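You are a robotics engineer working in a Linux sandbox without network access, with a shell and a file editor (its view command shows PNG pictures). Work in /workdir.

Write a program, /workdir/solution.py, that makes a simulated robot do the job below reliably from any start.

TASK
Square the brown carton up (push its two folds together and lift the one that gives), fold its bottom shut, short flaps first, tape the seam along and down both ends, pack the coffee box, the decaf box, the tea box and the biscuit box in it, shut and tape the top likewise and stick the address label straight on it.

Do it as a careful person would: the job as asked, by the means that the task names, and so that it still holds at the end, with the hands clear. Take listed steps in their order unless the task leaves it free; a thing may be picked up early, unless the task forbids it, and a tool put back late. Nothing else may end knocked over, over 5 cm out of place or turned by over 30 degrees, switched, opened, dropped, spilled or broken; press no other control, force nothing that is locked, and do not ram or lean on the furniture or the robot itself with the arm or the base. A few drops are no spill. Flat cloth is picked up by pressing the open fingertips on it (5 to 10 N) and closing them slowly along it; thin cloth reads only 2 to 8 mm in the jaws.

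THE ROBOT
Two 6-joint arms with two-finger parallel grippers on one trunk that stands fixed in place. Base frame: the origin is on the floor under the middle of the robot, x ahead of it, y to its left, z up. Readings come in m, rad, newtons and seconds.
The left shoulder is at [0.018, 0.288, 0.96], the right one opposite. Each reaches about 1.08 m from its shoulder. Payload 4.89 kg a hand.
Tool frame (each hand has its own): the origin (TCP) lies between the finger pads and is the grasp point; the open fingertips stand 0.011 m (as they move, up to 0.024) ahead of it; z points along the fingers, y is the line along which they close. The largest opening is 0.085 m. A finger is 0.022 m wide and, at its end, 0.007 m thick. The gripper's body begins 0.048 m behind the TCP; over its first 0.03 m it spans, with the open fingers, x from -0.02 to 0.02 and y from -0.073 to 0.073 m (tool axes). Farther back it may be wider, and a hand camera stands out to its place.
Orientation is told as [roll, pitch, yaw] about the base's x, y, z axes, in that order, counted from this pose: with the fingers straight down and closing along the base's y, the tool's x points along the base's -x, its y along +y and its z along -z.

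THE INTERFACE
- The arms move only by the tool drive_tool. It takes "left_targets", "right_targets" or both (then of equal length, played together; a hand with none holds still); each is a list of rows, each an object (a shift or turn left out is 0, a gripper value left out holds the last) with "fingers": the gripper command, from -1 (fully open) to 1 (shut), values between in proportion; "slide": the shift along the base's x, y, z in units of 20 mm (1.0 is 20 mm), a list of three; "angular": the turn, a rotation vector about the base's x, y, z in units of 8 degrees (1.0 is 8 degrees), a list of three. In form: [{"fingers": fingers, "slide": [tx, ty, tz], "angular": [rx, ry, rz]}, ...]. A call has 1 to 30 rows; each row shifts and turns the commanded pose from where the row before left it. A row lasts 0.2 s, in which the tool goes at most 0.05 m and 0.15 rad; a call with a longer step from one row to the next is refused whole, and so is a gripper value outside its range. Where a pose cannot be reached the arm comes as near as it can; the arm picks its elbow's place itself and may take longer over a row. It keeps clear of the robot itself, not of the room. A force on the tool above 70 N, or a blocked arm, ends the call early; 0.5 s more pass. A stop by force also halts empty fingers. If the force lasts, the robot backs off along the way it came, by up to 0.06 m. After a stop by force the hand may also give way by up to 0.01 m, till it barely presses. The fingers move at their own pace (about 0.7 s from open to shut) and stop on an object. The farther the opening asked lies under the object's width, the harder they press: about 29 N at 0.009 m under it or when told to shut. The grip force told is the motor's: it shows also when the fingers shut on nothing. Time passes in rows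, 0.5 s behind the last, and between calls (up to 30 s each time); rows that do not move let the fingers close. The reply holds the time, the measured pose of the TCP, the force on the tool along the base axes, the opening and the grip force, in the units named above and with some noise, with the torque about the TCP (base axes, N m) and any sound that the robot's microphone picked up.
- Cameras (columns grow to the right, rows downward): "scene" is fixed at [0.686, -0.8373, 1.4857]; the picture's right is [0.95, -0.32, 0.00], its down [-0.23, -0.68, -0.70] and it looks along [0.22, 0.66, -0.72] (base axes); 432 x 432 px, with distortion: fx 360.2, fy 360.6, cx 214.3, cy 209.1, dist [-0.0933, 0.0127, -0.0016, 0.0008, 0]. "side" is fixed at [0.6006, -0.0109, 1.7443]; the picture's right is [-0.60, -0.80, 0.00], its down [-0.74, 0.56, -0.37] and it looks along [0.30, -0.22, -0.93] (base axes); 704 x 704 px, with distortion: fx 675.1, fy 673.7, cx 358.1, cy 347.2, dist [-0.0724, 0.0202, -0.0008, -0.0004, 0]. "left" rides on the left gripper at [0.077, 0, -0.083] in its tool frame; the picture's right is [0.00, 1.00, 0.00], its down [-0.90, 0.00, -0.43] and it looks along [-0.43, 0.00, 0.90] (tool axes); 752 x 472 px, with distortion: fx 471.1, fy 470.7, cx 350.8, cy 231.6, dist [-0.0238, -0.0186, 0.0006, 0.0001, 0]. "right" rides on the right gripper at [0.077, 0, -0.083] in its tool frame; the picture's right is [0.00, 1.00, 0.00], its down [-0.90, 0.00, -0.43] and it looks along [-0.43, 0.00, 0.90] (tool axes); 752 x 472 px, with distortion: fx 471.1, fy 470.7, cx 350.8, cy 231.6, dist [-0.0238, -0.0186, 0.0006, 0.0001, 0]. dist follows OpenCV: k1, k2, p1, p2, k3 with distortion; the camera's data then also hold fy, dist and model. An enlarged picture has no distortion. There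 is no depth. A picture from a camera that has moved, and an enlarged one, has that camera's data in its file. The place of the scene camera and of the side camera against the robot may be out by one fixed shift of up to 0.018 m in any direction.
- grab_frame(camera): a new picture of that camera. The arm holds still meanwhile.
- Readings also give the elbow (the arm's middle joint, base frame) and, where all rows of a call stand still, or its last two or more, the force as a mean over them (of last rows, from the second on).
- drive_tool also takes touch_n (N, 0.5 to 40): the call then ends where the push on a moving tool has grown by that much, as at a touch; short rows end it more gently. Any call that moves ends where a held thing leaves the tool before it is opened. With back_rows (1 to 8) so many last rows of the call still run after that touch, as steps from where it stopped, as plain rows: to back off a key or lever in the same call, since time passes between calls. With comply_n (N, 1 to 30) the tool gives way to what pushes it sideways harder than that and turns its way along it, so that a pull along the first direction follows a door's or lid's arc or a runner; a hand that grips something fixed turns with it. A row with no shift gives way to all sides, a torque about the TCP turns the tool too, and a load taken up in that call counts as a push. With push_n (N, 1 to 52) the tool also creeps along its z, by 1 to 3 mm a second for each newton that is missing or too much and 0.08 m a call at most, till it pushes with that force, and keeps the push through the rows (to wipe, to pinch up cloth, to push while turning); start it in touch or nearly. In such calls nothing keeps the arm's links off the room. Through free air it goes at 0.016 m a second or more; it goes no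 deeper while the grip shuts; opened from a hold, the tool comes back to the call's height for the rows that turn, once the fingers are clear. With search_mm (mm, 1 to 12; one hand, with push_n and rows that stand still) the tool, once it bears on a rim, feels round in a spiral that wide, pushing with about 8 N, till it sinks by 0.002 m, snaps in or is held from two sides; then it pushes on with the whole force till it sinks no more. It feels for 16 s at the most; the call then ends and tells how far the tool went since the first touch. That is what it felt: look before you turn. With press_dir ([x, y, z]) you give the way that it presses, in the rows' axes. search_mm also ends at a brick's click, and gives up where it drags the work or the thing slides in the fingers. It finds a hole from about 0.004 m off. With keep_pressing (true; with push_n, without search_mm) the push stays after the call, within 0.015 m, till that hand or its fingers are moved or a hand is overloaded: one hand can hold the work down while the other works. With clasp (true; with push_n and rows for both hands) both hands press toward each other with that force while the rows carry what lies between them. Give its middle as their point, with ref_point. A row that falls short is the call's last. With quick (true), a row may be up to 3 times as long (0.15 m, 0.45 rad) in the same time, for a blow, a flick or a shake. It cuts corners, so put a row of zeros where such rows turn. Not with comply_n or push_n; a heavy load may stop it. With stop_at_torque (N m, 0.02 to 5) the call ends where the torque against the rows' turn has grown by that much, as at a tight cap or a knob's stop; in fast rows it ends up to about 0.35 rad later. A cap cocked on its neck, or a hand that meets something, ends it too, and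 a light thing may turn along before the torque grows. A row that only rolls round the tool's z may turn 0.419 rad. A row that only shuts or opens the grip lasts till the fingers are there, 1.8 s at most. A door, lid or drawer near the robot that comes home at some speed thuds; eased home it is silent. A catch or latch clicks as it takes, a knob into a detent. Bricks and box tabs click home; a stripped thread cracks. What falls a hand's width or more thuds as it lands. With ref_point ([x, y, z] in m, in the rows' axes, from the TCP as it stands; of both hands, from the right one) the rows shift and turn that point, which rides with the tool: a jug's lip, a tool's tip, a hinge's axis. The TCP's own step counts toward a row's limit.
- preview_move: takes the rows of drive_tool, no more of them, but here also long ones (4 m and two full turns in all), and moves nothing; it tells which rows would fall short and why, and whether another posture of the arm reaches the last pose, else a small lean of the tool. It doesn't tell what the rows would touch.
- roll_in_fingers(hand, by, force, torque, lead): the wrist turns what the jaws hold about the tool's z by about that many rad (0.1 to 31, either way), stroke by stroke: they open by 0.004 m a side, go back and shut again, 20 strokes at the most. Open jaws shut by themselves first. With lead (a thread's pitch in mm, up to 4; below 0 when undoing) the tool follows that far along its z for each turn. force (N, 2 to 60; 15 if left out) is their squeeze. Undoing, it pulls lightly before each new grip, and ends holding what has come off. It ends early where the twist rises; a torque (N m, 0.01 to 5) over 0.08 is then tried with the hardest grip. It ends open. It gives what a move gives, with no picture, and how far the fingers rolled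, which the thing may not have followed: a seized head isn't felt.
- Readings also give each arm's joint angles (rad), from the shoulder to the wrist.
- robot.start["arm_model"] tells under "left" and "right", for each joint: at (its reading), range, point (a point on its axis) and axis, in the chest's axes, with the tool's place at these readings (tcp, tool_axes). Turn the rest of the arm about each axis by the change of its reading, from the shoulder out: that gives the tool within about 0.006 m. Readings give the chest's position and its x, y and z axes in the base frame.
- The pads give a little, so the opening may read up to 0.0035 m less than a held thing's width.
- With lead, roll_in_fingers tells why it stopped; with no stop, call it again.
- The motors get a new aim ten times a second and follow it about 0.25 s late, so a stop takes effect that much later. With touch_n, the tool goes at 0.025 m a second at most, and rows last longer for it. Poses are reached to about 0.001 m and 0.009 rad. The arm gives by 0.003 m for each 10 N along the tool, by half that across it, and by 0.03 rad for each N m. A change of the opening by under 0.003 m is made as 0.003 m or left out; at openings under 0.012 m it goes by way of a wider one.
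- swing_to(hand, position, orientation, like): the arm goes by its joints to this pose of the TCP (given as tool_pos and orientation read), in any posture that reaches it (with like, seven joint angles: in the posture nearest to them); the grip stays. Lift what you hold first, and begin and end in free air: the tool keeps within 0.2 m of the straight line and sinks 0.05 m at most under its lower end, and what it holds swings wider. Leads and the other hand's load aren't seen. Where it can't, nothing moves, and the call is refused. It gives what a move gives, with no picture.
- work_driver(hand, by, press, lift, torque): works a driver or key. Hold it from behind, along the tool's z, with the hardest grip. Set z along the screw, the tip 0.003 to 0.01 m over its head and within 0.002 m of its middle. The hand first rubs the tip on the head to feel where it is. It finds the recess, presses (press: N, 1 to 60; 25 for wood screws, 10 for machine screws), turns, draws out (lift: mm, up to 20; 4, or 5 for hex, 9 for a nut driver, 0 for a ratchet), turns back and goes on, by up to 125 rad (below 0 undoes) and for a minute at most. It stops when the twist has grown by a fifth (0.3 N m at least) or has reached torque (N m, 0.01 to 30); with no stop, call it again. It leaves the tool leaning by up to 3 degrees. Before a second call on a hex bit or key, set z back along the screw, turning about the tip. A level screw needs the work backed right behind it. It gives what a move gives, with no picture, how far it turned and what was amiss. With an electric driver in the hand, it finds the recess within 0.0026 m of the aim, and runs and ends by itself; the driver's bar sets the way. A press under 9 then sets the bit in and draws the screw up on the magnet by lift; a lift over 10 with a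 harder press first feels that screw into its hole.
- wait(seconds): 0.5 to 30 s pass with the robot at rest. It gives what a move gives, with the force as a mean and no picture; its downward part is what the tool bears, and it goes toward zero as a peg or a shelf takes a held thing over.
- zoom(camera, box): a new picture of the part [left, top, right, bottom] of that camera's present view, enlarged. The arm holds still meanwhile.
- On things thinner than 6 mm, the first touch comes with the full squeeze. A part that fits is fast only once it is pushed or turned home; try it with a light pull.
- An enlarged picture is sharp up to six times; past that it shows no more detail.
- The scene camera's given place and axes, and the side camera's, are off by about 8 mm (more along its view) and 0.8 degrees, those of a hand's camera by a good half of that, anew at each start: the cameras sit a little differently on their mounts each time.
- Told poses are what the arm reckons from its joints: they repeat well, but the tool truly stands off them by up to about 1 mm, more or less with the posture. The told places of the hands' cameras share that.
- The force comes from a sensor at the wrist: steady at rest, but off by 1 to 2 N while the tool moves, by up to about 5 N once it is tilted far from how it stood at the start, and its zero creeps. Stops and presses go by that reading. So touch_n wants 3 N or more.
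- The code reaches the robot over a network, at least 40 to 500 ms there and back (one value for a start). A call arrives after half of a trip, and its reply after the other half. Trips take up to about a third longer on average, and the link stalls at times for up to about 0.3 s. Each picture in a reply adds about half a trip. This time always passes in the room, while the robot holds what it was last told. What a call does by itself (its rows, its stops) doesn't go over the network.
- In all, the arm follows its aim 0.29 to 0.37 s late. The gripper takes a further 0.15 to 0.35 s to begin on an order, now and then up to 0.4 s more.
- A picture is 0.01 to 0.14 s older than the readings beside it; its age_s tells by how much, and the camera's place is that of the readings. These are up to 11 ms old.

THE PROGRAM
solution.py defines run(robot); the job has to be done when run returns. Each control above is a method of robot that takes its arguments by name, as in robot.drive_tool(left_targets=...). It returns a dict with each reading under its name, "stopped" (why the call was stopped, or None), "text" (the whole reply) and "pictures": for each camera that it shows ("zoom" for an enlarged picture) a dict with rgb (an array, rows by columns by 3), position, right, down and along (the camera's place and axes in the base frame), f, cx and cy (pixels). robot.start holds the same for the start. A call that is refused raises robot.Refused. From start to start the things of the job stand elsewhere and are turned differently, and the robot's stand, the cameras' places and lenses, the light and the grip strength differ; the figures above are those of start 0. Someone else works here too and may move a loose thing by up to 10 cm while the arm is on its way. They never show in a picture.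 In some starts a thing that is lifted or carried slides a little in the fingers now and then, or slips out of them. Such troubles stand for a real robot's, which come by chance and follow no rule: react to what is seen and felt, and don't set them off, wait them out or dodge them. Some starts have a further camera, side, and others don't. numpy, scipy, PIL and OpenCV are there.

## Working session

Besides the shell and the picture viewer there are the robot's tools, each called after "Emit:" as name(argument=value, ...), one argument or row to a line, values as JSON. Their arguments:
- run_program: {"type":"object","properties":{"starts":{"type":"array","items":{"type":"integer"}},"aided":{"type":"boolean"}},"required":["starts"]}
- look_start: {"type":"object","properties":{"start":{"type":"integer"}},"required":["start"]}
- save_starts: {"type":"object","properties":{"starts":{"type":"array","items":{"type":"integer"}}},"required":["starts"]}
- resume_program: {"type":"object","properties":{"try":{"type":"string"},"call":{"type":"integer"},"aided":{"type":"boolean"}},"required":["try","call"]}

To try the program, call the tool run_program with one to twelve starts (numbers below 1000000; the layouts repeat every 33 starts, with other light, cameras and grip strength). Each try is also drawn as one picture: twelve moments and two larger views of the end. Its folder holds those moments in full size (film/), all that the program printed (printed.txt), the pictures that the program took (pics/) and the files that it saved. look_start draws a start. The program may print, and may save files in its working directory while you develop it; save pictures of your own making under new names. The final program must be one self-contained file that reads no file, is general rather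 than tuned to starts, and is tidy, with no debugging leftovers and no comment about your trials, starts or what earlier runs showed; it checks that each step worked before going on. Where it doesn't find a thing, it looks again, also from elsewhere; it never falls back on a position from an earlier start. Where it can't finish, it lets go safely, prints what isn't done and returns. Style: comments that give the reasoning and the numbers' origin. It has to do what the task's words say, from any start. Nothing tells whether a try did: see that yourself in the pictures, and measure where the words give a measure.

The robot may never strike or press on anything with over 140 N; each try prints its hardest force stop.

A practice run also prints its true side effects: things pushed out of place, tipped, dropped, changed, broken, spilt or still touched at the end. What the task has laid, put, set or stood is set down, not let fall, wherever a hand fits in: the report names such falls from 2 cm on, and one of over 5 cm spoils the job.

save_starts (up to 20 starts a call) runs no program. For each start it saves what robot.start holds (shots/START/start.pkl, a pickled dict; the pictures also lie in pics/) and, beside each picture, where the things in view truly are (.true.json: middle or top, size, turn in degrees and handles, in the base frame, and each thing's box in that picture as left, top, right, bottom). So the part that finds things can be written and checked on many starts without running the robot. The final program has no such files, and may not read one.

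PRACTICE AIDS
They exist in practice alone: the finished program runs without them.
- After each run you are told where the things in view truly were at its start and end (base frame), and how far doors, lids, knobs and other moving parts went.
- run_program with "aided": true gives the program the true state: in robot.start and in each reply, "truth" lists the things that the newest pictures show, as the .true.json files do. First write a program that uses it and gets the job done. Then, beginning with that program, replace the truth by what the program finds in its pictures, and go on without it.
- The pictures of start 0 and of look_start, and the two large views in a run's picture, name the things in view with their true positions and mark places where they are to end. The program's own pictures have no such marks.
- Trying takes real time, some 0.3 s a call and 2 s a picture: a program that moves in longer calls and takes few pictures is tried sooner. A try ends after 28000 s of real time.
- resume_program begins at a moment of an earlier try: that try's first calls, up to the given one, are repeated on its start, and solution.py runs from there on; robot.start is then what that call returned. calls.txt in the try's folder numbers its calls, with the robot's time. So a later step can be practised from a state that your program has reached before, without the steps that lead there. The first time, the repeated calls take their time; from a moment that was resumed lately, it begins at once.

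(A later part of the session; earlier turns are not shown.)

```bash
cd /workdir && cat src/c_eyes.py
```

```text
# ---------------------------------------------------------------- seeing

BENCH_GUESS = 0.74  # an ordinary bench's height, until it has been felt
SEEN = 0.55  # a thing counts as seen from this agreement on; wrong fits stay below it, right ones reach 0.7 to 0.95
CAMERA = vec(0.077, 0, -0.083)  # on the hand, in the tool's axes
CAMERA_AXES = np.c_[(0, 1, 0), (-0.9021, 0, -0.4315), (-0.4315, 0, 0.9021)]  # right, down, along

# Hue (middle, half range) and the chroma from which it counts, both against the bench's grey.
COLOURS = {"coffee": (-30, 19, 0.2), "decaf": (85, 32, 0.14), "tea": (36, 14, 0.3), "biscuit": (200, 35, 0.16),
           "carton": (10, 11, 0.38), "gun": (-32, 19, 0.55), "gun and tape": (-15, 35, 1.15)}


def camera_pose(eye, target, spin=0.0):
    """The pose of an open hand whose camera stands at eye and looks at target."""
    along = unit(target - eye)
    right = rot(Z, spin) @ Y
    right = unit(right - along * (right @ along))
    axes = Rotation.from_matrix(np.c_[right, np.cross(along, right), along] @ CAMERA_AXES.T).as_matrix()
    return Pose(eye - axes @ CAMERA, axes, OPEN)


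def ramp(value, low, high):
    return np.clip((value - low) / (high - low), 0, 1)


def corners(xs, ys, zs):
    return np.array(list(itertools.product(xs, ys, zs)), float)


class Shape(namedtuple("Shape", "kind shear short near far", defaults=[90.0, 0.0, 0.0, 0.0])):
    """How the carton lies and is folded.

    kind: "flat", "tube" (lying open), "inverted" (standing on its top flaps), "lying" (with the
    bottom shut and facing away) or "upright". shear is the angle between its walls; short, near
    and far tell how far the upper flaps of a standing carton are folded in.
    """

    @property
    def middle(self):
        """The height of the middle of the walls."""
        return {"flat": 0.0055, "inverted": HALF_TUBE, "upright": HALF_SHUT}.get(self.kind, HALF_WIDE * sin(self.shear) + CARD)

    def parts(self):
        """The corners of its convex parts, in its own axes."""
        if self.kind == "flat":
            return [corners((-HALF_TUBE, HALF_TUBE), (-HALF_FLAT, HALF_FLAT), (0.001, 0.01))]
        wide, long, skew = HALF_WIDE * sin(self.shear) + CARD, HALF_LONG + CARD, HALF_WIDE * cos(self.shear)
        if self.kind in ("tube", "lying"):
            back = HALF_TUBE if self.kind == "tube" else HALF_SHUT
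            return [np.vstack([corners((-HALF_TUBE, back), (-long - s * skew, long - s * skew), [wide + s * wide]) for s in (-1, 1)])]
        ends = {s: (-long - s * skew, long - s * skew) for s in (-1, 1)}
        parts = [np.vstack([corners([s * wide], ends[s], (0, self.middle + LONG_HINGE)) for s in ends])]
        for s, angle in ((-1, self.near), (1, self.far)):
            parts.append(np.vstack([corners([s * (HALF_WIDE * sin(self.shear) + CARD * cos(angle) - r * sin(angle))],
                                            np.add(ends[s], (CARD, -CARD)),
                                            [self.middle + LONG_HINGE + CARD * sin(angle) + r * cos(angle)]) for r in (0, FLAP)]))
        for end in (0, 1):
            inward = 1 - 2 * end
            parts.append(np.array([(s * (wide - 2 * CARD), ends[s][end] + inward * r * sin(self.short),
                                    self.middle + SHORT_HINGE + r * cos(self.short)) for s in ends for r in (0, FLAP)]))
        return parts

    def blocks(self, place):
        """Its bounding block or, when it stands open, those of its four sides."""
        points = np.vstack(self.parts())
        low, high = points.min(0) * (1, 1, 0), points.max(0)
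        if self.kind != "upright" or self.near or self.far:
            return [Block(place, low, high)]
        return [Block(place, low + inward * (high - low - CARD), high) for inward in (X, Y)] + [
            Block(place, low, high - inward * (high - low - CARD)) for inward in (X, Y)]

    def foldings(self):
        """What it may look like: a long flap stands open, has sprung halfway back or is taped down."""
        if self.kind not in ("inverted", "upright"):
            return [self]
        return [self._replace(short=88 if near else 0, near=near, far=far) for near in (0, 48) for far in (0, 48)] + [
            Shape(self.kind, 90, 90, 90, 90)]


def box_parts(size, base=0.0):
    length, width, height = size
    return [corners((-length / 2, length / 2), (-width / 2, width / 2), (base, base + height))]


def wheel(middle, radius, zs):
    return np.array([middle + (radius * cos(a), radius * sin(a), z) for a in range(0, 360, 20) for z in zs])


HANDLE = corners((-0.065, 0.063), (-HANDLE_WIDTH / 2, HANDLE_WIDTH / 2), (0.015, 0.043))
# The convex parts of each thing that show its colour; of the gun, the red handle and hub.
PARTS = {"gun": [HANDLE, wheel(GUN_HUB, 0.036, [0.027])], "carton": Shape("flat").parts(),
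         "label": box_parts((LABEL_LONG, LABEL_WIDE, 0), LABEL_HEIGHT), **{name: box_parts(BOXES[name]) for name in BOXES}}


def climb(score, start, steps, halvings=5):
    """The best values near start, found by trying a step each way, with ever smaller steps."""
    best, steps = np.array(start, float), np.array(steps, float)
    top = score(best)
    for _ in range(halvings + 1):
        for _ in range(25):
            before = best
            for step in np.diag(steps):
                for trial in (best + step, best - step):
                    value = score(trial)
                    if value > top:
                        best, top = trial, value
                        break
            if best is before:
                break
        steps /= 2
    return best, top


class Picture:
    """An undistorted picture of a hand camera, with its colours measured against the bench."""

    def __init__(self, hand, data, mount, pose, balls):
        """pose is that of the camera's hand, and balls stand for the other arm."""
        self.hand = hand
        self.lens = np.array([[data["f"], 0, data["cx"]], [0, data.get("fy", data["f"]), data["cy"]], [0, 0, 1]])
        self.rgb = cv2.undistort(data["rgb"], self.lens, np.asarray(data.get("dist", np.zeros(5)), float))
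        self.told = np.asarray(data["position"], float), np.c_[data["right"], data["down"], data["along"]]
        self.remount(mount)
        inner, tip = pose.w / 2 - 0.003, tip_length(pose.w) + 0.003
        fingers = [corners((-x, x), (s * inner, s * outer), zs) @ pose.R.T + pose.p for s in (1, -1)
                   for x, outer, zs in ((0.014, inner + 0.015, (tip - 0.04, tip)), (0.022, 0.076, (-0.05, tip - 0.03)))]
        clear = 1 - self.outline(fingers)
        for *centre, radius in balls:
            x, y, depth = (centre - self.position) @ self.axes
            if depth > radius + 0.012:
                size = data["f"] * (radius + 0.007) * math.hypot(x, y, depth) / depth ** 2
                cv2.circle(clear, tuple(map(int, self.project(centre))), int(size), 0, -1)
        self.clear = clear > 0
        red, green, blue = np.log(cv2.GaussianBlur(self.rgb.astype(np.float32), (0, 0), 0.9) + 8).transpose(2, 0, 1)
        shades = np.stack([red - blue, 2 * green - red - blue, (red + green + blue) / 3])
        grey = self.clear & (np.abs(shades[0] + 0.1) < 0.25) & (np.abs(shades[1]) < 0.2) & (shades[2] > 4.2)
        bench = np.median(shades[:, grey], axis=1) if grey.any() else vec(0, 0, 5)
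        warm, green, self.light = shades - bench[:, None, None].astype(np.float32)
        self.hue, self.chroma = np.degrees(np.arctan2(green, warm)), np.hypot(warm, green)

    def remount(self, mount):
        """Correct the told place of the camera by a shift and a turn in its own axes."""
        position, axes = self.told
        self.position, self.axes = position + axes @ mount[:3], axes @ Rotation.from_rotvec(mount[3:]).as_matrix()

    def project(self, points):
        seen = (np.asarray(points) - self.position) @ self.axes @ self.lens.T
        return seen[..., :2] / np.maximum(seen[..., 2:], 0.02)

    def rays(self, pixels):
        rays = np.c_[pixels, np.ones(len(pixels))] @ np.linalg.inv(self.lens).T @ self.axes.T
        return rays / np.linalg.norm(rays, axis=1, keepdims=True)

    def sample(self, image, grid):
        """The image's values at a grid of points; 0 where the picture does not show them."""
        return cv2.remap(image, self.project(grid).astype(np.float32), None, cv2.INTER_LINEAR)

    def outline(self, parts):
        mask = np.zeros(self.rgb.shape[:2], np.uint8)
        for part in parts:
            cv2.fillConvexPoly(mask, cv2.convexHull(np.round(self.project(part) * 16).astype(np.int32)), 1, shift=4)
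        return mask

    def hide(self, parts):
        self.clear &= self.outline(parts) == 0

    def white(self):
        top = max(0.25, np.percentile(self.light[self.clear], 99.7))
        return ramp(self.light, 0.4 * top, 0.7 * top) * ramp(self.chroma, 0.5, 0.35)

    def beyond(self, point):
        """The pixels that look past a line along y, such as the bench's edge."""
        a, b, c = np.cross(point - self.position, Y) @ self.axes @ np.linalg.inv(self.lens)
        rows, columns = np.indices(self.clear.shape)
        return a * columns + b * rows + c > 0

    def evidence(self, name, white=0.8, edge=None):
        """For each pixel, from -1 to 1, how much it looks like the thing; 0 where it is hidden."""
        if name == "bench":
            like = ramp(self.chroma, 0.35, 0.22) * ramp(self.light, -0.75, -0.5)
        elif name == "label":
            like = cv2.morphologyEx(self.white(), cv2.MORPH_CLOSE, np.ones((5, 5)))
        else:
            hue, spread, chroma = COLOURS[name]
            if name == "carton":  # card looks yellower where its red is overexposed, and in deep shade
                spread = spread + 20 * np.maximum(ramp(self.rgb[..., 0], 235, 250), ramp(self.light, -0.9, -1.5)) * (self.hue > hue)
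            like = ramp(self.chroma, 0.6 * chroma, 1.4 * chroma) * ramp(np.abs(wrap(self.hue - hue)), spread + 3, spread - 3)
            if name in BOXES:  # each has a white band, and its top can glare
                like = np.maximum(like, white * self.white())
            else:  # the floor is as dark a brown as the carton's inside, but only shows before the bench's edge
                like *= np.maximum(ramp(self.light, -1.3, -0.9), 0 if edge is None else self.beyond(edge))
        return ((2 * like - 1) * self.clear).astype(np.float32)


def level_grid(xs, ys, z):
    return np.stack([*np.meshgrid(xs, ys, indexing="ij"), np.full((len(xs), len(ys)), z)], axis=-1)


class Eyes:
    """Finds things by fitting their outlines to the colours in pictures of the hand cameras."""

    CELL = 0.004
    XS, YS = np.arange(0.3, 1.25, CELL), np.arange(-1.0, 0.75, CELL)  # all that the arms can reach

    def __init__(self, robot):
        self.robot, self.height = robot, BENCH_GUESS
        self.mounts = {hand: np.zeros(6) for hand in HANDS}

    def picture(self, hand, pose, balls):
        return Picture(hand, self.robot.grab_frame(camera=hand)["pictures"][hand], self.mounts[hand], pose, balls)

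    def calibrate(self, pictures):
        """Find how the cameras really sit: rays to the same bit of print have to meet."""
        cell = 0.0008
        grid = level_grid(np.arange(0.5, 1.2, cell), np.arange(-0.5, 0.5, cell), self.height + 0.04)
        sift, features = cv2.SIFT_create(contrastThreshold=0.02), []
        for picture in pictures:  # seen from straight above, the print looks alike in all of them
            seen = cv2.erode(picture.sample(picture.clear.astype(np.uint8), grid), np.ones((15, 15)))
            keys, looks = sift.detectAndCompute(picture.sample(cv2.cvtColor(picture.rgb, cv2.COLOR_RGB2GRAY), grid), seen)
            points = grid[0, 0] + np.array([(key.pt[1], key.pt[0], 0) for key in keys]).reshape(-1, 3) * cell
            features.append((picture, points, looks))
        pairs = []
        for (first, points, looks), (second, other_points, other_looks) in itertools.combinations(features, 2):
            if len(points) > 1 and len(other_points) > 1:
                matches = [(best.queryIdx, best.trainIdx) for best, rival in cv2.BFMatcher().knnMatch(looks, other_looks, 2)
                           if best.distance < 0.8 * rival.distance
                           and np.linalg.norm(points[best.queryIdx] - other_points[best.trainIdx]) < 0.08]
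                if matches:
                    own, others = np.array(matches).T
                    pairs.append((first, first.project(points[own]), second, second.project(other_points[others])))

        def misses(mounts):
            """By how many half millimetres the rays miss, and how far the mounts are off in usual errors."""
            self.mounts = dict(zip(HANDS, mounts.reshape(2, 6) * np.repeat((0.004, 0.007), 3)))
            for picture in pictures:
                picture.remount(self.mounts[picture.hand])
            gaps = []
            for first, pixels, second, other_pixels in pairs:
                across = np.cross(first.rays(pixels), second.rays(other_pixels))
                gaps.append(across @ (second.position - first.position) / (np.linalg.norm(across, axis=1) + 1e-6) / 0.0005)
            return np.concatenate([*gaps, mounts])

        mounts = np.zeros(12)
        for tolerance in (10, 3, 1):
            mounts = least_squares(misses, mounts, loss="cauchy", f_scale=tolerance).x
        return int(np.sum(np.abs(misses(mounts)[:-12]) < 2))

    def top_view(self, pictures, images, height):
        """The mean of some images over a level plane; 0 where none of them shows it."""
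        grid = level_grid(self.XS, self.YS, self.height + height)
        views = sum(picture.sample(picture.clear.astype(np.float32), grid) for picture in pictures)
        return sum(picture.sample(image, grid) for picture, image in zip(pictures, images)) / np.maximum(views, 1)

    def bench(self, pictures):
        """The bench as a block that stands on its near edge, or None."""
        view = self.top_view(pictures, [picture.evidence("bench") for picture in pictures], 0) > 0.3
        rows = view.mean(axis=1)
        edge = int(np.argmax(rows > 0.35 * rows.max()))
        columns = np.flatnonzero(view[edge + 2:edge + 60].mean(axis=0) > 0.4)
        if len(columns) < 100:
            return None
        return Block(Place((self.XS[edge], 0, self.height), 0), (0, self.YS[columns[0]], -0.04), (0.8, self.YS[columns[-1]], 0))

    def agreement(self, pictures, images, parts):
        """How well an outline is filled with its colour and how little spills over it, from -1 to 1."""
        inside, around = [], []
        for picture, image in zip(pictures, images):
            mask = picture.outline(parts)
            inside.append(image[(mask > 0) & picture.clear])
            around.append(image[(cv2.dilate(mask, np.ones((17, 17))) > cv2.dilate(mask, np.ones((5, 5)))) & picture.clear])
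        inside, around = np.concatenate(inside), np.concatenate(around)
        return float(inside.mean() - around.mean()) / 2 if min(len(inside), len(around)) > 300 else -1.0

    def fit(self, pictures, images, model, start, steps):
        """The values for which a model's outlines gather the most evidence, and their agreement."""
        def gathered(values):
            parts = model(values)
            masks = (picture.outline(parts) for picture in pictures)
            return sum(cv2.mean(image, mask)[0] * cv2.countNonZero(mask) for image, mask in zip(images, masks))

        values, total = climb(gathered, start, steps)
        return values, total, self.agreement(pictures, images, model(values))

    def place(self, values):
        return Place((values[0], values[1], self.height), values[2])

    def find(self, name, pictures, area, parts=None):
        """Where a thing lies, with its middle over a block, and how well the pictures agree with that."""
        parts = parts or PARTS[name]
        view = self.top_view(pictures, [picture.evidence(name, 0.6) for picture in pictures], parts[0][:, 2].max())
        reach = int(np.linalg.norm(np.vstack(parts)[:, :2], axis=1).max() / self.CELL) + 5
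        cells = area.place.local(level_grid(self.XS, self.YS, 0))[..., :2]
        allowed = np.all((cells > area.low[:2]) & (cells < area.high[:2]), axis=-1)
        yaws, matches = range(0, 360, 5) if name == "gun" else range(-90, 90, 5), []
        for yaw in yaws:
            foot = np.zeros((2 * reach + 1, 2 * reach + 1), np.uint8)
            for part in parts:
                cells = (part @ rot(Z, yaw).T)[:, 1::-1] / self.CELL + reach
                cv2.fillConvexPoly(foot, cv2.convexHull(np.round(cells).astype(np.int32)), 1)
            ring = cv2.dilate(foot, np.ones((7, 7))) - foot
            matches.append(cv2.filter2D(view, -1, foot / foot.sum() - 0.7 * ring / ring.sum(), borderType=cv2.BORDER_CONSTANT))
        match, best_yaw = allowed * np.max(matches, axis=0), np.argmax(matches, axis=0)
        images, fits = [picture.evidence(name) for picture in pictures], []
        for _ in range(3):  # from above, the gun's hub can pass for the red box: try the runners-up too
            row, column = np.unravel_index(match.argmax(), match.shape)
            values, _, agreement = self.fit(pictures, images, lambda values: [self.place(values).points(part) for part in parts],
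                                            (self.XS[row], self.YS[column], yaws[best_yaw[row, column]]), (0.006, 0.006, 4))
            fits.append((self.place(values), agreement))
            cv2.circle(match, (int(column), int(row)), 12, 0, -1)
            if agreement > 0.8 or match.max() < 0.4:
                break
        return max(fits, key=lambda fit: fit[1])

    def carton(self, pictures, edge, guess, shapes):
        """The place and shape that fit best, starting from a guess and some shapes, or None."""
        images, fits = [picture.evidence("carton", edge=edge) for picture in pictures], []
        for shape in shapes:
            shear = [shape.shear] if shape.kind in ("tube", "inverted") and shape.near < 90 else []

            def sheared(values):
                return shape._replace(shear=float(np.clip(values[3], 20, 135))) if shear else shape

            values, _, agreement = self.fit(
                pictures, images, lambda values: [self.place(values).points(part) for part in sheared(values).parts()],
                (*guess.origin[:2], guess.yaw, *shear), (0.012, 0.012, 4, 12)[:3 + len(shear)])
            fits.append((agreement, self.place(values), sheared(values)))
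        agreement, place, shape = max(fits, key=lambda fit: fit[0])
        self.last = agreement
        return (place, shape) if agreement > SEEN else None

    def gun_grasp(self, picture, pose):
        """How a hand at a pose holds the gun, as its pose in the gun's axes, or None."""
        def grasp(values):
            return Pose(GUN_GRIP + (values[0], 0, values[1]), rot(Y, -values[2]) @ DOWN, 0.0)

        def fitted(name, parts, start, steps):
            return self.fit([picture], [picture.evidence(name)], lambda values: [
                (part - grasp(values).p) @ grasp(values).R @ pose.R.T + pose.p for part in parts], start, steps)

        # The roll and the handle together give the droop, and the handle's end the slide along it.
        values, _, agreement = max((fitted("gun and tape", [HANDLE, wheel(GUN_HUB, 0.056, (-0.024, 0.024))], (0, 0, droop), (0, 0.004, 4))
                                    for droop in (0, 12, 24)), key=lambda fit: fit[1])
        values = fitted("gun", [HANDLE], values, (0.004, 0, 0))[0]
        self.last = values * (1000, 1000, 1), agreement
        return grasp(values) if agreement > SEEN else None

    def taped(self, pictures, place, top):
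        """Whether tape lies along the seam and down both ends, given a picture of each end.

        Tape is redder than card by a tenth, or less blue where the red is overexposed. So the
        middle 24 mm of the strip's 48 are compared with the card on both sides of it.
        """
        across = np.r_[span(-0.012, 0.012, 0.002), span(-0.06, -0.04, 0.002), span(0.04, 0.06, 0.002)]
        middle = np.abs(across) < 0.02
        for picture in pictures:
            side = SIDE[picture.hand]
            stations = ([(side * y, top) for y in span(0, HALF_LONG - 0.012, 0.01)]
                        + [(side * (HALF_LONG + CARD), top - drop) for drop in (0.018, 0.026, 0.034)])
            grid = place.points([[(x, y, z) for x in across] for y, z in stations])
            red, green, blue = np.log(picture.sample(picture.rgb, grid) + 8.0).transpose(2, 0, 1)
            contrast = np.max([shade[:, middle].mean(axis=1) - shade[:, ~middle].mean(axis=1)
                               for shade in (red - green, (red - blue) / 3)], axis=0)
            self.last = contrast
            if contrast.min() < 0.035:
                return False
        return True

    def label(self, picture, guess, parts):
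        """Where the label is, near a guess and given its parts in the guess's axes, or None."""
        values, _, agreement = self.fit([picture], [picture.evidence("label")],
                                        lambda values: [guess.shifted(*values).points(part) for part in parts],
                                        (0, 0, 0), (0.006, 0.006, 4))
        self.last = agreement
        return guess.shifted(*values) if agreement > 0.5 else None
```

```bash
cd /workdir && sed -n 1,330p src/d_job.py
```

```text
# ---------------------------------------------------------------- the job

# The seam is turned this far from the bench's edge: then the right wrist, which follows the
# gun to the carton's left end, stays clear of the left arm, which holds the carton there.
WORK_YAW = 17.0
WORK_INSET = 0.09  # the carton's middle from the bench's edge: as near as it stands safely
PINCHED = 0.02     # how much of the label's 30 mm overhang goes between the fingers


def end_axes(hand, tilt, roll=0.0):
    """A hand at the carton's end: fingers side by side along it, wrist tilted outward."""
    return rot(Y, roll) @ rot(X, -SIDE[hand] * tilt) @ rot(Z, -SIDE[hand] * 90) @ DOWN


def edge_at(point, axes, opening):
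    """The pose that puts the inner edge of the fingertips (in end_axes) on a point."""
    return tip_at(point, axes, opening, -HALF_FINGER)


def pinch_axes(hand, pitch):
    """A hand that points along x, pitched down, with one finger above the other and its camera outward."""
    return rot(Y, pitch - 90) @ rot(Z, -SIDE[hand] * 90) @ DOWN


def flat_block(place):
    return centred_block(place, 2 * HALF_TUBE, 2 * HALF_FLAT, 0.013)


def gun_blocks(place):
    """The handle, the roll and the nose."""
    return [Block(place, (-0.065, -0.012, 0), (0.065, 0.012, 0.045)),
            Block(place, (0.062, -0.032, 0), (0.178, 0.084, 0.058)),
            Block(place, (0.178, -0.047, 0), (0.241, 0.02, 0.058))]


def gun_balls():
    """The gun in its own axes, with room under the nose, which may droop in the fingers."""
    roll = np.c_[wheel(GUN_HUB, 0.034, [0])[::2], np.full(9, 0.03)]
    return np.vstack([rod((-0.055, 0, 0.03), (0.06, 0, 0.03), 0.017), roll,
                      *(rod((0.185, -0.015, z), (0.225, -0.033, z), 0.014) for z in (-0.01, 0.014, 0.044))])


class Box(namedtuple("Box", "place size")):
    """One of the goods: the middle of the face that it lies on, and its size as it lies."""

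    def block(self):
        return centred_block(self.place, *self.size)

    @property
    def tumbled(self):
        return self.size[2] > min(self.size)


# A thing in a hand: grasp is the hand's pose in the thing's axes, source where the thing lay.
Carried = namedtuple("Carried", "name hand grasp source")


class Job:
    def __init__(self, robot):
        self.arms, self.eyes = Arms(robot), Eyes(robot)
        self.bench = None        # Block; its place lies on the near edge
        self.carton = None       # Place under the middle of its walls
        self.shape = None        # Shape that it has now
        self.spot = None         # Place where it is worked
        self.gun = self.gun_home = self.label = None
        self.boxes = {}          # those that are neither packed nor carried
        self.packed = []
        self.carried = None      # stays set for a thing that has slipped out, until it is found
        self.strips = Counter()  # of tape laid, by the way the carton stood

    # ------------------------------------------------------------ getting about

    def obstacles(self, but=None):
        if self.bench is None:  # before the survey: keep well above any bench in reach
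            return [Block(Place((0.4, 0, 0), 0), (0, -1, 0), (1, 1, 0.9))]
        blocks = {"bench": [self.bench], "carton": self.shape.blocks(self.carton),
                  "feeder": [centred_block(self.label, LABEL_LONG, 0.12, LABEL_HEIGHT)],
                  "gun": gun_blocks(self.gun) if self.gun else [],
                  # The sheet of instructions and the wall stand behind the things of the job.
                  "back": [Block(self.bench.place, (0.4, -1.5, 0), (1, self.label.origin[1] + 0.05, 0.42))]}
        blocks.update({name: [box.block()] for name, box in self.boxes.items()})
        return [block for name, group in blocks.items() if name != but for block in group]

    def travel(self, hand, pose, room=0.02, **how):
        """Go through free air. The other hand, if idle, gives way where it leaves too little room."""
        arms, other = self.arms, OTHER[hand]
        path = arms.route(hand, pose, self.obstacles())
        if (path is None or arms.apart(hand, pose) < room) and other not in arms.pressing:
            self.rest(other)
            path = arms.route(hand, pose, self.obstacles())
        if path is None:
            raise Trouble(f"no free way for the {hand} hand to {np.round(pose.p, 2)}")
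        arms.follow({hand: path}, **how)

    def rest(self, hand):
        path = self.arms.route(hand, Pose(vec(0.48, 0.42 * SIDE[hand], 1.15), DOWN), self.obstacles())
        if path:
            self.arms.follow({hand: path})

    def above(self, hand, pose, height):
        """The pose lifted, and tilted toward the shoulder if the arm needs that up there."""
        tip = pose.p + pose.R[:, 2] * tip_length(pose.w) + Z * height
        return tip_at(tip, leaning_to_reach(hand, [tip], pose.R, pose.w), pose.w)

    def snap(self, hand):
        other = OTHER[hand]
        return self.eyes.picture(hand, self.arms.pose(hand), arm_balls(other, self.arms.aim[other]))

    def look(self, hand, eye, target, spin=0.0):
        """A picture of a target from a point, or from as near to it as the arm reaches."""
        back = unit((SHOULDER[hand] - eye) * (1, 1, 0))
        for drawn in np.arange(0, 0.4, 0.03):
            pose = camera_pose(eye + back * drawn, target, spin)
            if in_reach(hand, pose, 0.02):
                break
        self.travel(hand, pose, room=0.05)
        return self.snap(hand)

    # ------------------------------------------------------------ finding things

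    def overview(self, shift=0.0):
        """Two pictures from high up, which together show all of the bench within reach."""
        return [self.look(hand, vec(0.56 + shift, y, 1.3 - shift), vec(0.8 + shift, y, BENCH_GUESS))
                for hand, y in ((LEFT, 0.15 + shift), (RIGHT, -0.42 - shift))]

    def survey(self):
        # Views of the same things with the hand turned far both ways show how its camera really sits.
        pictures = [self.look(hand, vec(x, SIDE[hand] * y, 1.16), vec(0.85, 0, BENCH_GUESS), SIDE[hand] * spin)
                    for hand in HANDS for x, y, spin in ((0.64, 0.34, -65), (0.56, -0.06, 50))]
        pictures += self.overview()
        self.eyes.calibrate(pictures)
        self.take_stock(pictures)
        # Everything is seen from above, so its place depends on the bench's height: feel for that.
        on_bench = next(tip_at(place.origin, DOWN, 0.0) for place in self.free_places(0.06, 0.12, self.carton.origin)
                        if place.yaw == 0 and in_reach(LEFT, Pose(place.at(z=0.11), DOWN), 0.025))
        self.travel(LEFT, moved(on_bench, Z * 0.06), room=0.12)
        lower = self.arms.feel(LEFT, on_bench, -Z, within=0.03)
        self.arms.go(LEFT, moved(on_bench, Z * 0.08))
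        if lower is None or lower < -0.03:
            raise Trouble("the bench is not where it seemed to be")
        if abs(lower) > 0.002:
            self.eyes.height -= lower
            self.take_stock(pictures)
        self.gun_home = self.gun

    def take_stock(self, pictures):
        for shift in (0.0, 0.06, -0.04):
            if shift:
                pictures += self.overview(shift)
            bench = self.eyes.bench(pictures)
            if bench is None:
                continue
            found = {name: self.eyes.find(name, pictures, bench) for name in PARTS}
            if all(agreement > SEEN for _, agreement in found.values()):
                self.bench, self.shape = bench, Shape("flat")
                self.carton, self.gun, self.label = (found[name][0] for name in ("carton", "gun", "label"))
                self.boxes = {name: Box(found[name][0], size) for name, size in BOXES.items()}
                return
        raise Trouble("the bench, with everything for the job on it, is not to be seen")

    def find_again(self, name, pictures, guess):
        """The gun or the label near a point in close pictures; failing that, anywhere on the bench."""
        area = centred_block(Place(guess, 0), 0.3, 0.3, 0)
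        for shift in (None, 0.0, 0.06, -0.04):
            if shift is not None:
                pictures, area = self.overview(shift), self.bench
            place, agreement = self.eyes.find(name, pictures, area)
            if agreement > SEEN:
                return place
        raise Trouble(f"the {name} is not to be seen")

    def find_box(self, name, pictures, area, size, base):
        """The box, taken to lie in some way at some height, and how well the pictures agree with that."""
        place, agreement = self.eyes.find(name, pictures, area, box_parts(size, base))
        return Box(Place(place.at(z=base), place.yaw), size), agreement

    def search_box(self, name, point):
        """Look for a box that may have tumbled, and may lie on card or on another box."""
        length, width, height = BOXES[name]
        is_open = self.shape.kind == "upright"
        for point in (point, *[self.carton.origin] * is_open, 0.0, 0.06, -0.04):
            if np.isscalar(point):
                pictures, area = self.overview(point), self.bench
            else:
                below = Place((*point[:2], self.eyes.height), 0)
                pictures = [self.look(hand, below.at(-0.04, SIDE[hand] * 0.06, 0.42), below.at(0.03)) for hand in HANDS]
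                area = centred_block(below, 0.36, 0.4, 0)
            guesses = [(area, base) for base in (0, 0.01 if self.shape.kind == "flat" else 0)]
            guesses += [(box.block(), box.size[2]) for box in self.boxes.values()]
            guesses += [(self.inside(), 2 * CARD + base) for base in (0, BOXES["coffee"][2])] * is_open
            box, agreement = max((self.find_box(name, pictures, area, size, base) for area, base in set(guesses)
                                  for size in ((length, width, height), (length, height, width), (width, height, length))),
                                 key=lambda found: found[1])
            if agreement > SEEN:
                return box
        raise Trouble(f"the {name} box is not to be seen")

    def see_carton(self, *shapes):
        """Measure the carton from both sides. Tells whether it is of the kind of the first shape."""
        pictures, shapes = [], shapes or self.shape.foldings()
        for back, out, up in ((0.15, 0.22, 0.4), (0.22, 0.08, 0.46)):
            base = Place(self.carton.origin + Z * shapes[0].middle * 0.8, 0)
            for hand in HANDS:  # aimed a little high, since the fingers hide the picture's far part
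                pictures.append(self.look(hand, base.at(-back, SIDE[hand] * out, up), base.at(0, 0, 0.07),
                                          -SIDE[hand] * math.degrees(math.atan2(out, back))))
            found = self.eyes.carton(pictures, self.bench.place.origin, self.carton, shapes)
            if found:
                self.carton, self.shape = found
                return self.shape.kind == shapes[0].kind
        raise Trouble("the carton does not look as it should")

    # ------------------------------------------------------------ boxes

    def inside(self):
        return centred_block(self.carton, 2 * HALF_WIDE, 2 * HALF_LONG, 0)

    def in_carton(self, box):
        return self.shape.kind == "upright" and bool(np.all(np.abs(self.carton.local(box.place.origin)[:2]) < (HALF_WIDE, HALF_LONG)))

    def box_grasps(self, name, upright=False):
        """For each hand that can take a box across its width, its best pose in the box's axes; the better hand first.

        The hand stands 12 mm off the middle toward its camera, which is what lets it set the box
        near the carton's end, and takes only the top 22 mm, which keeps its knuckles high.
        """
        place, (_, width, height) = box = self.boxes[name]
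        around, scored = self.obstacles(but=name), []
        tight = -0.012 if self.in_carton(box) else -0.002  # open flaps give way
        leans = [(0, 0)] if upright else itertools.product((0, 12, -12, 24, -24, 36, -36), (0, 6, -6, 12, -12))
        for (pitch, tilt), spin, hand, spare in itertools.product(leans, (0, 180), HANDS, (0.02, 0.012)):
            axes = rot(Z, spin) @ rot(X, tilt) @ rot(Y, pitch) @ DOWN
            grasp = tip_at(rot(Z, spin) @ vec(-0.012, 0, height - 0.022), axes, width)._replace(w=width + spare)
            pose = place.pose(grasp)
            if in_reach(hand, pose) and in_reach(hand, moved(pose, Z * 0.06), 0.006):
                balls = arm_balls(hand, pose)
                room = min(block.gap(balls) for block in around)
                if room > tight:
                    scored.append((min(room, 0.006) * 1000 + spare * 100 - abs(pitch) / 8 - abs(tilt) / 2
                                   - abs(posture(hand, pose).q[5]) / 3, hand, grasp))
        grasps = {}
        for _, hand, grasp in sorted(scored, key=lambda entry: -entry[0]):
            grasps.setdefault(hand, grasp)
        return grasps

    def take_box(self, name, hand, upright=False):
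        """Look at a box from close by and lift it. Tells whether it is in the hand."""
        arms, before = self.arms, self.boxes[name]
        length, width, height = before.size
        lift = 0.2 if self.in_carton(before) else 0.06
        pose = before.place.pose(self.box_grasps(name, upright)[hand])
        self.travel(hand, self.above(hand, pose._replace(w=OPEN), lift + 0.09), room=0.2)
        box, agreement = self.find_box(name, [self.snap(hand)], centred_block(before.place, 0.25, 0.25, 0),
                                       before.size, before.place.origin[2] - self.eyes.height)
        if agreement > SEEN:
            self.boxes[name] = box
            grasp = self.box_grasps(name, upright).get(hand)
            if grasp is None or not box.place.near(before.place, 0.025, 20, 180):
                return False
            pose = box.place.pose(grasp)
            self.travel(hand, self.above(hand, pose, lift - 0.015), room=0.08)
            blocked = arms.follow({hand: [moved(pose, Z * 0.045), pose]}, step=0.005, touch=8)
            # 4 mm under its width holds the box with little more than the least force of the jaws.
            taken = not blocked and abs(arms.grip(hand, width - 0.004) - width + 0.001) < 0.0025
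            if taken:
                core = corners((-1, 0, 1), (-1, 1), (0, 1)) * (length / 2 - 0.012, width / 2 - 0.012, height - 0.024) + Z * 0.012
                arms.carry(hand, np.c_[(core - grasp.p) @ grasp.R, np.full(len(core), 0.014)])
                self.carried = Carried(name, hand, grasp._replace(w=width - 0.004), self.boxes.pop(name))
                pose = pose._replace(w=width - 0.004)
            else:
                arms.grip(hand, pose.w)
            arms.follow({hand: [moved(arms.aim[hand], Z * 0.03), self.above(hand, pose, lift)]}, step=0.015)
            if taken:
                return True
        self.boxes[name] = self.search_box(name, before.place.origin)
        return False

    def set_down(self, pose, opening, force=3.5):
        """Lower what is carried until it stands, which should be at a pose of the hand, and open."""
        arms, hand = self.arms, self.carried.hand
        if arms.feel(hand, pose, -Z, force=force) is None and not arms.shift(hand, -Z * 0.04, step=0.004, touch=force):
            raise Trouble(f"there is nothing under the {self.carried.name}")
        arms.load[hand] = self.carried = None
        arms.grip(hand, opening)

    def free_places(self, length, width, near, keep_clear=(), but=None):
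        """Places on the bench where there is room for a rectangle, the nearest first."""
        around = self.obstacles(but)[1:] + [centred_block(self.carton, 0.15, 0.22, 0.1), *gun_blocks(self.gun_home or self.gun), *keep_clear]
        xs, ys = np.arange(0.06, 0.34, 0.015), np.arange(self.bench.low[1] + 0.06, self.bench.high[1] - 0.055, 0.015)
        points = sorted((self.bench.place.at(x, y) for x in xs for y in ys), key=lambda p: np.linalg.norm(p - near))
        for point, yaw in itertools.product(points, (0, 90, 180, 270)):
            outline = centred_block(Place(point, yaw), length, width, 0).foot()
            if all(block.gap(outline) > 0 for block in around):
                yield Place(point, yaw)

    def parking(self, carried, keep_clear):
        """The nearest place for a box, with room for the fingers, and the hand's pose there; or None.

        A box that has tumbled is set on its edge, tipped past its balance, so that it ends flat.
        """
        name, hand, grasp, box = carried
        length, width, height = box.size
        if box.tumbled:
            tip = rot(X, 50)
            grasp, width = Pose(tip @ (grasp.p + Y * width / 2) + Y * height / 2, tip @ grasp.R, grasp.w), height
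        around = self.obstacles(but=name)
        for place in self.free_places(length + 0.016, width + 0.05, box.place.origin, keep_clear, but=name):
            pose = place.pose(grasp)
            if all(in_reach(hand, each, 0.025) for each in (pose, moved(pose, Z * 0.06))) and any(
                    in_reach(either, Pose(place.at(z=0.1), DOWN), 0.025) for either in HANDS):
                balls = arm_balls(hand, pose._replace(w=box.size[1] + 0.02))
                if min(block.gap(balls) for block in around) > 0:
                    return place, pose
        return None

    def move_box(self, name, keep_clear):
        """Put a box out of the way, flat on the bench and where it can be taken upright."""
        grasps = self.box_grasps(name)
        if not grasps:
            return self.drag_box(name)
        hand = next((hand for hand, grasp in grasps.items()
                     if self.parking(Carried(name, hand, grasp, self.boxes[name]), keep_clear)), None)
        if hand is None:
            raise Trouble(f"no room for the {name} box")
        if self.take_box(name, hand):
            self.park_box(keep_clear)

    def park_box(self, keep_clear):
        name, hand, grasp, box = self.carried
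        place, pose = self.parking(self.carried, keep_clear) or (box.place, box.place.pose(grasp))
        self.travel(hand, moved(pose, Z * 0.05), room=0.08, step=0.03)
```

```bash
cd /workdir && sed -n 330,660p src/d_job.py
```

```text
        self.travel(hand, moved(pose, Z * 0.05), room=0.08, step=0.03)
        self.set_down(pose, box.size[1] + 0.016)
        self.boxes[name] = Box(place, BOXES[name])
        self.arms.shift(hand, Z * 0.02 - pose.R[:, 2] * 0.045, step=0.015)
        if box.tumbled:
            self.boxes[name] = self.search_box(name, place.origin)

    def drag_box(self, name):
        """Draw a box that lies too far off nearer, with a fingertip on its top."""
        place, size = box = self.boxes[name]
        hand = min(HANDS, key=lambda h: np.linalg.norm(place.origin - SHOULDER[h]))
        outline, around = box.block().foot(), self.obstacles(but=name)[1:]
        back = unit((SHOULDER[hand] - place.origin) * (1, 1, 0))
        way = max((rot(Z, angle) @ back * 0.07 for angle in (0, 20, -20, 40, -40, 60, -60)),
                  key=lambda by: min(0.01, *(block.gap(outline + (*(by * share), 0))
                                             for block in around for share in (0.5, 1))))
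        top = place.at(z=size[2]) - back * 0.008
        pose = tip_at(top, leaning_to_reach(hand, [top + Z * 0.04], DOWN, 0.0), 0.0)
        self.travel(hand, moved(pose, Z * 0.04), room=0.15)
        if self.arms.feel(hand, moved(pose, Z * 0.005), -Z) is not None:
            self.arms.shift(hand, -Z * 0.003, step=0.003)
            self.arms.shift(hand, way, step=0.008)
        self.arms.shift(hand, Z * 0.04)
        self.boxes[name] = self.search_box(name, place.origin + way)

    def clear(self, zones):
        """Move the boxes out of some blocks of the bench, and lay those flat that have tumbled."""
        for _ in range(14):
            gaps = {name: min(zone.gap(box.block().foot()) for zone in zones) for name, box in self.boxes.items()}
            amiss = [name for name, box in self.boxes.items()
                     if gaps[name] <= 0 or box.tumbled or box.place.origin[2] > self.eyes.height + 0.003]
            if not amiss:
                return
            self.move_box(min(amiss, key=lambda name: (not self.box_grasps(name), gaps[name])), zones)
        raise Trouble("the boxes stay in the way")

    def work_zone(self):
        """Room for the flat carton at the work spot and for the fingers at its folds; later, for it to stand."""
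        if self.shape.kind == "upright":
            return centred_block(self.carton, 0.17, 0.24, 0.1)
        return Block(self.spot, (-0.14, -0.31, 0), (0.14, 0.19, 0.1))

    def seat(self):
        """The end of the carton where the next box goes, and the height of its underside."""
        return (1, -1)[len(self.packed) % 2], 2 * CARD + (BOXES["coffee"][2] if len(self.packed) >= 2 else 0)

    def fallen_home(self, box):
        """Whether a box that has slipped into the carton lies low enough, and leaves room for the others."""
        side, floor = self.seat()
        x, y, z = self.carton.local(box.place.points(box_parts(box.size)[0])).T
        if len(self.packed) >= 2:
            return z.max() < HALF_SHUT + SHORT_HINGE and (len(self.packed) == 3 or (side * y).min() > -0.005)
        return not box.tumbled and z.min() < floor + 0.01 and (side * y).min() > -0.005 and abs(x.mean()) < 0.02

    def pack(self):
        """Two stacks of two on the carton's middle line: only there do the knuckles fit in."""
        arms = self.arms
        self.settle()
        for name in list(BOXES)[len(self.packed):]:
            if self.in_carton(self.boxes[name]) and (self.fallen_home(self.boxes[name]) or not self.box_grasps(name)):
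                del self.boxes[name]
                self.packed.append(name)
                continue
            for _ in range(8):
                self.clear([centred_block(self.carton, 0.15, 0.22, 0.1)])
                grasps = self.box_grasps(name, upright=True)
                if not grasps:
                    self.move_box(name, [self.work_zone()])
                elif self.take_box(name, next(iter(grasps)), upright=True):
                    break
            else:
                raise Trouble(f"the {name} box could not be picked up")
            _, hand, grasp, _ = self.carried
            side, floor = self.seat()
            # The camera goes toward the carton's middle; the boxes' ends stay 10 mm apart.
            pose = Place(self.carton.at(0, side * 0.05, floor), self.carton.yaw - side * 90 * np.sign(grasp.R[0, 0])).pose(grasp)
            rim = HALF_SHUT + HALF_TUBE - floor
            self.travel(hand, self.above(hand, pose, rim + 0.025), room=0.15, step=0.03)
            if arms.follow({hand: [self.above(hand, pose, rim - 0.07), moved(pose, Z * 0.03)]}, step=0.005, touch=8):
                raise Trouble(f"the {name} box does not go in")
            self.set_down(pose, BOXES[name][1] + 0.012)
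            self.packed.append(name)
            pose = pose._replace(w=arms.aim[hand].w)
            arms.follow({hand: [self.above(hand, pose, rim - 0.07), self.above(hand, pose, rim + 0.01)]}, step=0.02)

    # ------------------------------------------------------------ squaring

    def choose_spot(self):
        """As far to the right, away from the boxes, as the left arm and the gun allow."""
        edge = self.bench.place
        for y in np.arange(-0.2, 0.1, 0.01):
            spot = Place(edge.at(WORK_INSET, y), WORK_YAW)
            farthest = spot.pose(Pose(vec(0, -0.04, 0.13), rot(Z, -90) @ DOWN))  # the left hand, packing
            fold = Block(spot, (-0.14, -0.31, 0), (0.14, 0, 0.1)).foot()
            if in_reach(LEFT, farthest, 0.016) and min(block.gap(fold) for block in gun_blocks(self.gun)) > 0.01:
                return spot
        raise Trouble("no room to work in")

    def bring_flat(self):
        """Slide the flat carton to the work spot, under a fingertip of each hand."""
        arms, goal = self.arms, self.spot.shifted(y=-HALF_WIDE)
        fixed = [*gun_blocks(self.gun), centred_block(self.label, 0.11, 0.11, LABEL_HEIGHT)]
        for _ in range(6):
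            ways = [[self.carton.toward(goal, share, share ** late) for share in np.linspace(0, 1, 13)]
                    for late in (1, 2, 4, 0.5)]
            way = max(ways, key=lambda places: min(0.01, *(block.gap(flat_block(place).foot())
                                                           for place in places[1:] for block in fixed)))
            self.clear([self.work_zone()] + [centred_block(place, 0.27, 0.39, 0.1) for place in way[2::2]])
            self.see_carton(Shape("flat"))
            if self.carton.near(goal, 0.015, 4):
                return
            if not self.carton.near(way[0], 0.025, 8):
                continue
            way = [Place(place.origin + (self.carton.origin - way[0].origin) * (1 - share), place.yaw)
                   for place, share in zip(way, np.linspace(0, 1, 13))]
            paths = {}
            for hand in HANDS:
                tips = [place.at(0, SIDE[hand] * 0.16, 0.009) for place in way]
                axes = leaning_to_reach(hand, tips + [tips[0] + Z * 0.05], end_axes(hand, 8), 0.0)
                paths[hand] = [tip_at(tip, axes, 0.0) for tip in tips]
                self.travel(hand, moved(paths[hand][0], Z * 0.05))
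            for hand in HANDS:
                lower = arms.feel(hand, paths[hand][0], -Z)
                if lower is None:
                    raise Trouble("the flat carton is not felt")
                paths[hand] = [moved(pose, -Z * (lower + 14 * GIVE)) for pose in paths[hand]]
            arms.follow({hand: paths[hand][:1] for hand in HANDS}, step=0.003)
            arms.follow(paths, step=0.008)
            arms.follow({hand: [moved(paths[hand][-1], Z * 0.06)] for hand in HANDS}, step=0.02)
            self.carton = goal
        raise Trouble("the flat carton does not come to the work spot")

    def open_flat(self):
        """Push the folds together and swing the right one, which is hinged to the upper layer, up.

        The left fingertips' edge bears on the lower layer and the right one's on the upper:
        pushed at other heights, the card only closes more tightly.
        """
        arms, flat, pair = self.arms, self.carton, 0.05

        def fingers(hand, y, z, tilt):
            return flat.pose(edge_at(vec(0, y, z), end_axes(hand, tilt), pair))

        def backstop(y, tilt):  # the fingers' outer corners stay on the bench as they tilt
            return fingers(LEFT, y, 2 * HALF_FINGER * sin(tilt) + sag[LEFT] - 0.0003, tilt)

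        sag, gap = {}, 0.008
        tilts = {LEFT: 8, RIGHT: 12}
        beside = {hand: fingers(hand, SIDE[hand] * (HALF_FLAT + gap), 2 * HALF_FINGER * sin(tilts[hand]), tilts[hand])
                  for hand in HANDS}
        for hand in HANDS:
            self.travel(hand, self.above(hand, beside[hand], 0.07))
        for hand in HANDS:
            lower = arms.feel(hand, beside[hand], -Z, within=0.02)
            if lower is None or lower < -0.003:  # it stands on the card: the carton has been moved
                return arms.follow({h: [moved(arms.aim[h], Z * 0.06)] for h in HANDS})
            sag[hand] = -lower
        fold = HALF_FLAT + gap
        arms.go(LEFT, backstop(fold, 8), step=0.003)
        arms.feel(RIGHT, fingers(RIGHT, fold - 2 * HALF_FLAT, 0.0095 + sag[RIGHT], 12), flat.axes[:, 1], 2 * gap + 0.002, 5)
        right = fold - 2 * HALF_FLAT
        # A lift of 12 mm takes the layers past their dead point; about 18 N then opens them.
        arms.go(RIGHT, fingers(RIGHT, right + 0.005, 0.0095 + sag[RIGHT], 12), step=0.003)
        arms.go(RIGHT, fingers(RIGHT, right + 0.006, 0.0215, 12), step=0.004)
        arms.follow({LEFT: [backstop(fold - 0.005, 8)], RIGHT: [fingers(RIGHT, right + 0.011, 0.0215, 12)]}, step=0.001)
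        arms.follow({LEFT: [backstop(fold, 8)], RIGHT: [fingers(RIGHT, right + 0.006, 0.0265, 12)]}, step=0.001)

        def swung(angle):  # a radius 2 to 4 mm short keeps the edge in the fold and the carton on the bench
            radius = np.interp(angle, [13, 70, 85], [0.1465, 0.1465, 0.145])
            return fingers(RIGHT, fold + 0.003 - 2 * HALF_LONG - radius * cos(angle), CARD + radius * sin(angle),
                           np.interp(angle, [80, 110], [12, 0]))

        angles = span(13, 92, 4)
        arms.follow({LEFT: [backstop(fold + np.interp(a, [40, 90], [0.002, 0.005]), np.interp(a, [40, 75, 95], [8, 19, 28]))
                            for a in angles], RIGHT: [swung(a) for a in angles]})
        away = moved(arms.aim[LEFT], flat.axes @ vec(0, 0.01, 0.01))
        arms.follow({LEFT: [away, moved(away, flat.axes @ vec(0, 0.02, 0.06)), moved(away, flat.axes @ vec(0, 0.14, 0.2))]})
        # The creases spring back by almost half, so the walls are taken well past square.
        arms.follow({RIGHT: [swung(a) for a in (*span(92, 124, 4), *span(120, 64, 6))]})
        arms.shift(RIGHT, flat.axes @ vec(0, -0.03, 0.04))
        self.carton, self.shape = flat.shifted(y=fold - HALF_LONG - HALF_WIDE * cos(66)), Shape("tube", shear=66)

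    def square(self):
        tube = Shape("tube", shear=66)
        if self.shape.kind == "tube" and self.see_carton(tube, Shape("flat")):
            return
        self.bring_flat()
        self.open_flat()
        if not self.see_carton(tube, Shape("flat")):
            raise Trouble("the carton has not opened")

    def clasp(self, goal, turn=0):
        """Clasp the carton by its end walls and move it to a goal, turning it away from the robot.

        The hands turn with it, so they begin tilted toward the robot, the more the farther off it stands.
        """
        arms, start = self.arms, self.carton
        outline = np.vstack(self.shape.parts())[:, ::2] - (0, self.shape.middle)

        def hands(share, gap, lift=0.0):
            place, angle = start.toward(goal, share), turn * share
            height = (outline @ vec(sin(angle), -cos(angle))).max() + 0.012 * math.sqrt(abs(sin(180 * share))) + lift
            return {hand: place.pose(edge_at(vec(0, SIDE[hand] * (HALF_LONG + CARD + gap), height),
                                             end_axes(hand, 33, angle - first), 0.0)) for hand in HANDS}

        def both(*poses):
            return {hand: [pose[hand] for pose in poses] for hand in HANDS}

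        for first in range(58 if turn else 30, 84, 4):
            if all(in_reach(hand, hands(share, gap, 0.02)[hand], 0.006) for hand in HANDS for share in (0, 1) for gap in (0, 0.05)):
                break
        for hand, pose in hands(0, 0.045, 0.02).items():
            self.travel(hand, pose)
        arms.follow(both(hands(0, 0.02)), step=0.02)
        arms.follow(both(hands(0, -0.004)), step=0.004)  # about 10 N
        arms.follow(both(*(hands(share, -0.004) for share in np.linspace(0, 1, 24))))
        arms.follow(both(hands(1, 0.004), hands(1, 0.02), hands(1, 0.05, 0.02)), step=0.008)
        self.carton = goal

    def tip_over(self, before, after):
        """Give the carton a quarter turn away from the robot, from one shape to the next."""
        if self.see_carton(before, after):
            self.clasp(self.spot, 90)
            self.shape = after
            if not self.see_carton(after, before):
                raise Trouble("the carton has not turned")

    def settle(self):
        """See where the carton stands, and bring it back if it has strayed from the work spot."""
        for _ in range(3):
            self.see_carton()
            if self.carton.near(self.spot, 0.03, 9):
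                return
            self.clasp(self.spot)
        raise Trouble("the carton does not stay at the work spot")

    # ------------------------------------------------------------ folding

    def fold_short_flaps(self, most):
        """Fold both short flaps at once, so that the pushes cancel, and leave the right hand on them."""
        arms, pair = self.arms, 0.04

        def on_flap(hand, angle, radius=0.058, tilt=None, gap=0.0):
            axes = end_axes(hand, np.interp(angle, [0, 90], [30, 18]) if tilt is None else tilt)
            along, out = vec(0, -SIDE[hand] * sin(angle), cos(angle)), vec(0, SIDE[hand] * cos(angle), sin(angle))
            point = vec(0, SIDE[hand] * HALF_LONG, self.shape.middle + SHORT_HINGE) + along * radius
            return self.carton.pose(tip_at(point + out * (CARD + HALF_FINGER * abs(out @ axes[:, 0]) + gap), axes, pair))

        for hand in HANDS:
            self.travel(hand, on_flap(hand, 0, gap=0.03))
        angles = (*span(-10, most, 5), *span(most, 88, 8))
        arms.follow({hand: [on_flap(hand, a) for a in angles] for hand in HANDS})
        # The left hand keeps its flap down from near the crease, leaning out of the right one's way.
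        arms.follow({LEFT: [on_flap(LEFT, 88, 0.03, 48)], RIGHT: [on_flap(RIGHT, 88)]}, step=0.008)
        arms.pressing[LEFT] = arms.aim[LEFT]
        arms.follow({RIGHT: [on_flap(RIGHT, a) for a in span(88, 40, 10)] + [on_flap(RIGHT, 40, 0.1, gap=0.03)]})

        def astride(y, height):  # beyond the seam, where the near flap does not reach
            point = vec(0.042, y, self.shape.middle + SHORT_HINGE + CARD + height)
            return self.carton.pose(tip_at(point, rot(Z, spin) @ DOWN, OPEN))

        # The camera goes behind, as nearly as the wrist's range allows.
        for spin in (180, 185, 175, 190, 170, 195, 165, 200, 160):
            if all(in_reach(RIGHT, astride(y, 0)) and abs(posture(RIGHT, astride(y, 0)).q[5]) < 2.91 for y in (0, -0.025)):
                break
        self.travel(RIGHT, self.above(RIGHT, astride(-0.025, 0), 0.1))
        arms.follow({RIGHT: [astride(-0.025, 0.05), astride(-0.02, 0.03), astride(-0.008, 0.012), astride(0, -0.003)]},
                    step=0.008)
        arms.pressing[RIGHT] = arms.aim[RIGHT]
        arms.follow({LEFT: [on_flap(LEFT, 88, 0.03, 48, 0.015), on_flap(LEFT, 30, 0.05, 48, 0.04)]}, step=0.02)

    def fold_long_flap(self, hand, side, y, axes):
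        """Press on a long flap's edge and lead it down. A plain push would only slide the carton.

        axes gives the hand's axes for each angle of the flap. Gives the way to let the flap up again.
        """
        arms = self.arms

        def on_edge(angle, radius, lift=0.0):
            along, out = vec(-side * sin(angle), 0, cos(angle)), vec(side * cos(angle), 0, sin(angle))
            point = vec(side * HALF_WIDE, y, self.shape.middle + LONG_HINGE + lift) + along * radius + out * CARD
            return self.carton.pose(tip_at(point, axes(angle), 0.0))

        self.travel(hand, self.above(hand, on_edge(0, FLAP), 0.03))
        lower = arms.feel(hand, on_edge(0, FLAP), -Z)
        if lower is None:
            raise Trouble("a long flap is not where it should be")
        # 3 mm inside the edge gives about 10 N, enough to hold the carton by friction.
        arms.follow({hand: [on_edge(a, np.interp(a, [30, 60, 90], [0.072, 0.068, 0.06]),
                                    -lower * max(0, 1 - a / 90) + 0.004 * max(0, a / 30 - 2)) for a in span(0, 92, 3)]})
        arms.pressing[hand] = arms.aim[hand]
        return [on_edge(a, 0.062, 0.006) for a in span(90, 35, 12)] + [on_edge(25, 0.07, 0.04)]

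    def fold(self, most):
        """Short flaps, near flap, far flap. Let go, the long ones spring halfway back."""
        arms = self.arms
        for _ in range(4):
            self.settle()
            near_done, far_done = self.shape.near > 0, self.shape.far > 0
            if near_done and far_done:
                return
            if not (near_done or far_done):
                self.fold_short_flaps(most)
            if not near_done:
                leave = self.fold_long_flap(LEFT, -1, 0.06, lambda angle: rot(X, -14) @ rot(Y, -20 - angle / 5) @ DOWN)
                if RIGHT in arms.pressing:  # even when it has sprung back, that flap keeps the short ones down
                    arms.go(RIGHT, self.above(RIGHT, arms.aim[RIGHT], 0.11), step=0.02)
                arms.follow({LEFT: leave}, step=0.02)
            if not far_done:
                top = self.carton.at(HALF_WIDE, -0.03, self.shape.middle + HALF_TUBE + 0.01)
                axes = self.carton.axes.T @ leaning_to_reach(RIGHT, [top], self.carton.axes @ DOWN, 0.0)
                arms.follow({RIGHT: self.fold_long_flap(RIGHT, 1, -0.03, lambda angle: axes)}, step=0.02)
        raise Trouble("the flaps do not fold")

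    def hold_seam(self):
        """Press both long flaps flat near the left end, with a finger on each."""
        arms = self.arms
        hold = self.carton.pose(tip_at(vec(0, 0.085, self.shape.middle + HALF_SHUT), end_axes(LEFT, 25), 0.064))
        self.travel(LEFT, moved(hold, Z * 0.08))
        zero = arms.force(LEFT)
        arms.go(LEFT, hold, step=0.01)
        arms.bear(LEFT, moved(hold, -Z * 0.007), -Z, 24, zero)
        if abs(arms.pose(LEFT).p[2] - hold.p[2]) > 0.006:
            raise Trouble("the flaps do not lie flat")
        self.shape = self.shape._replace(short=90, near=90, far=90)

    # ------------------------------------------------------------ taping

    def take_gun(self):
        """Grip the handle from above; only a gun that has been dropped may need the hand leant or turned."""
        arms = self.arms
```

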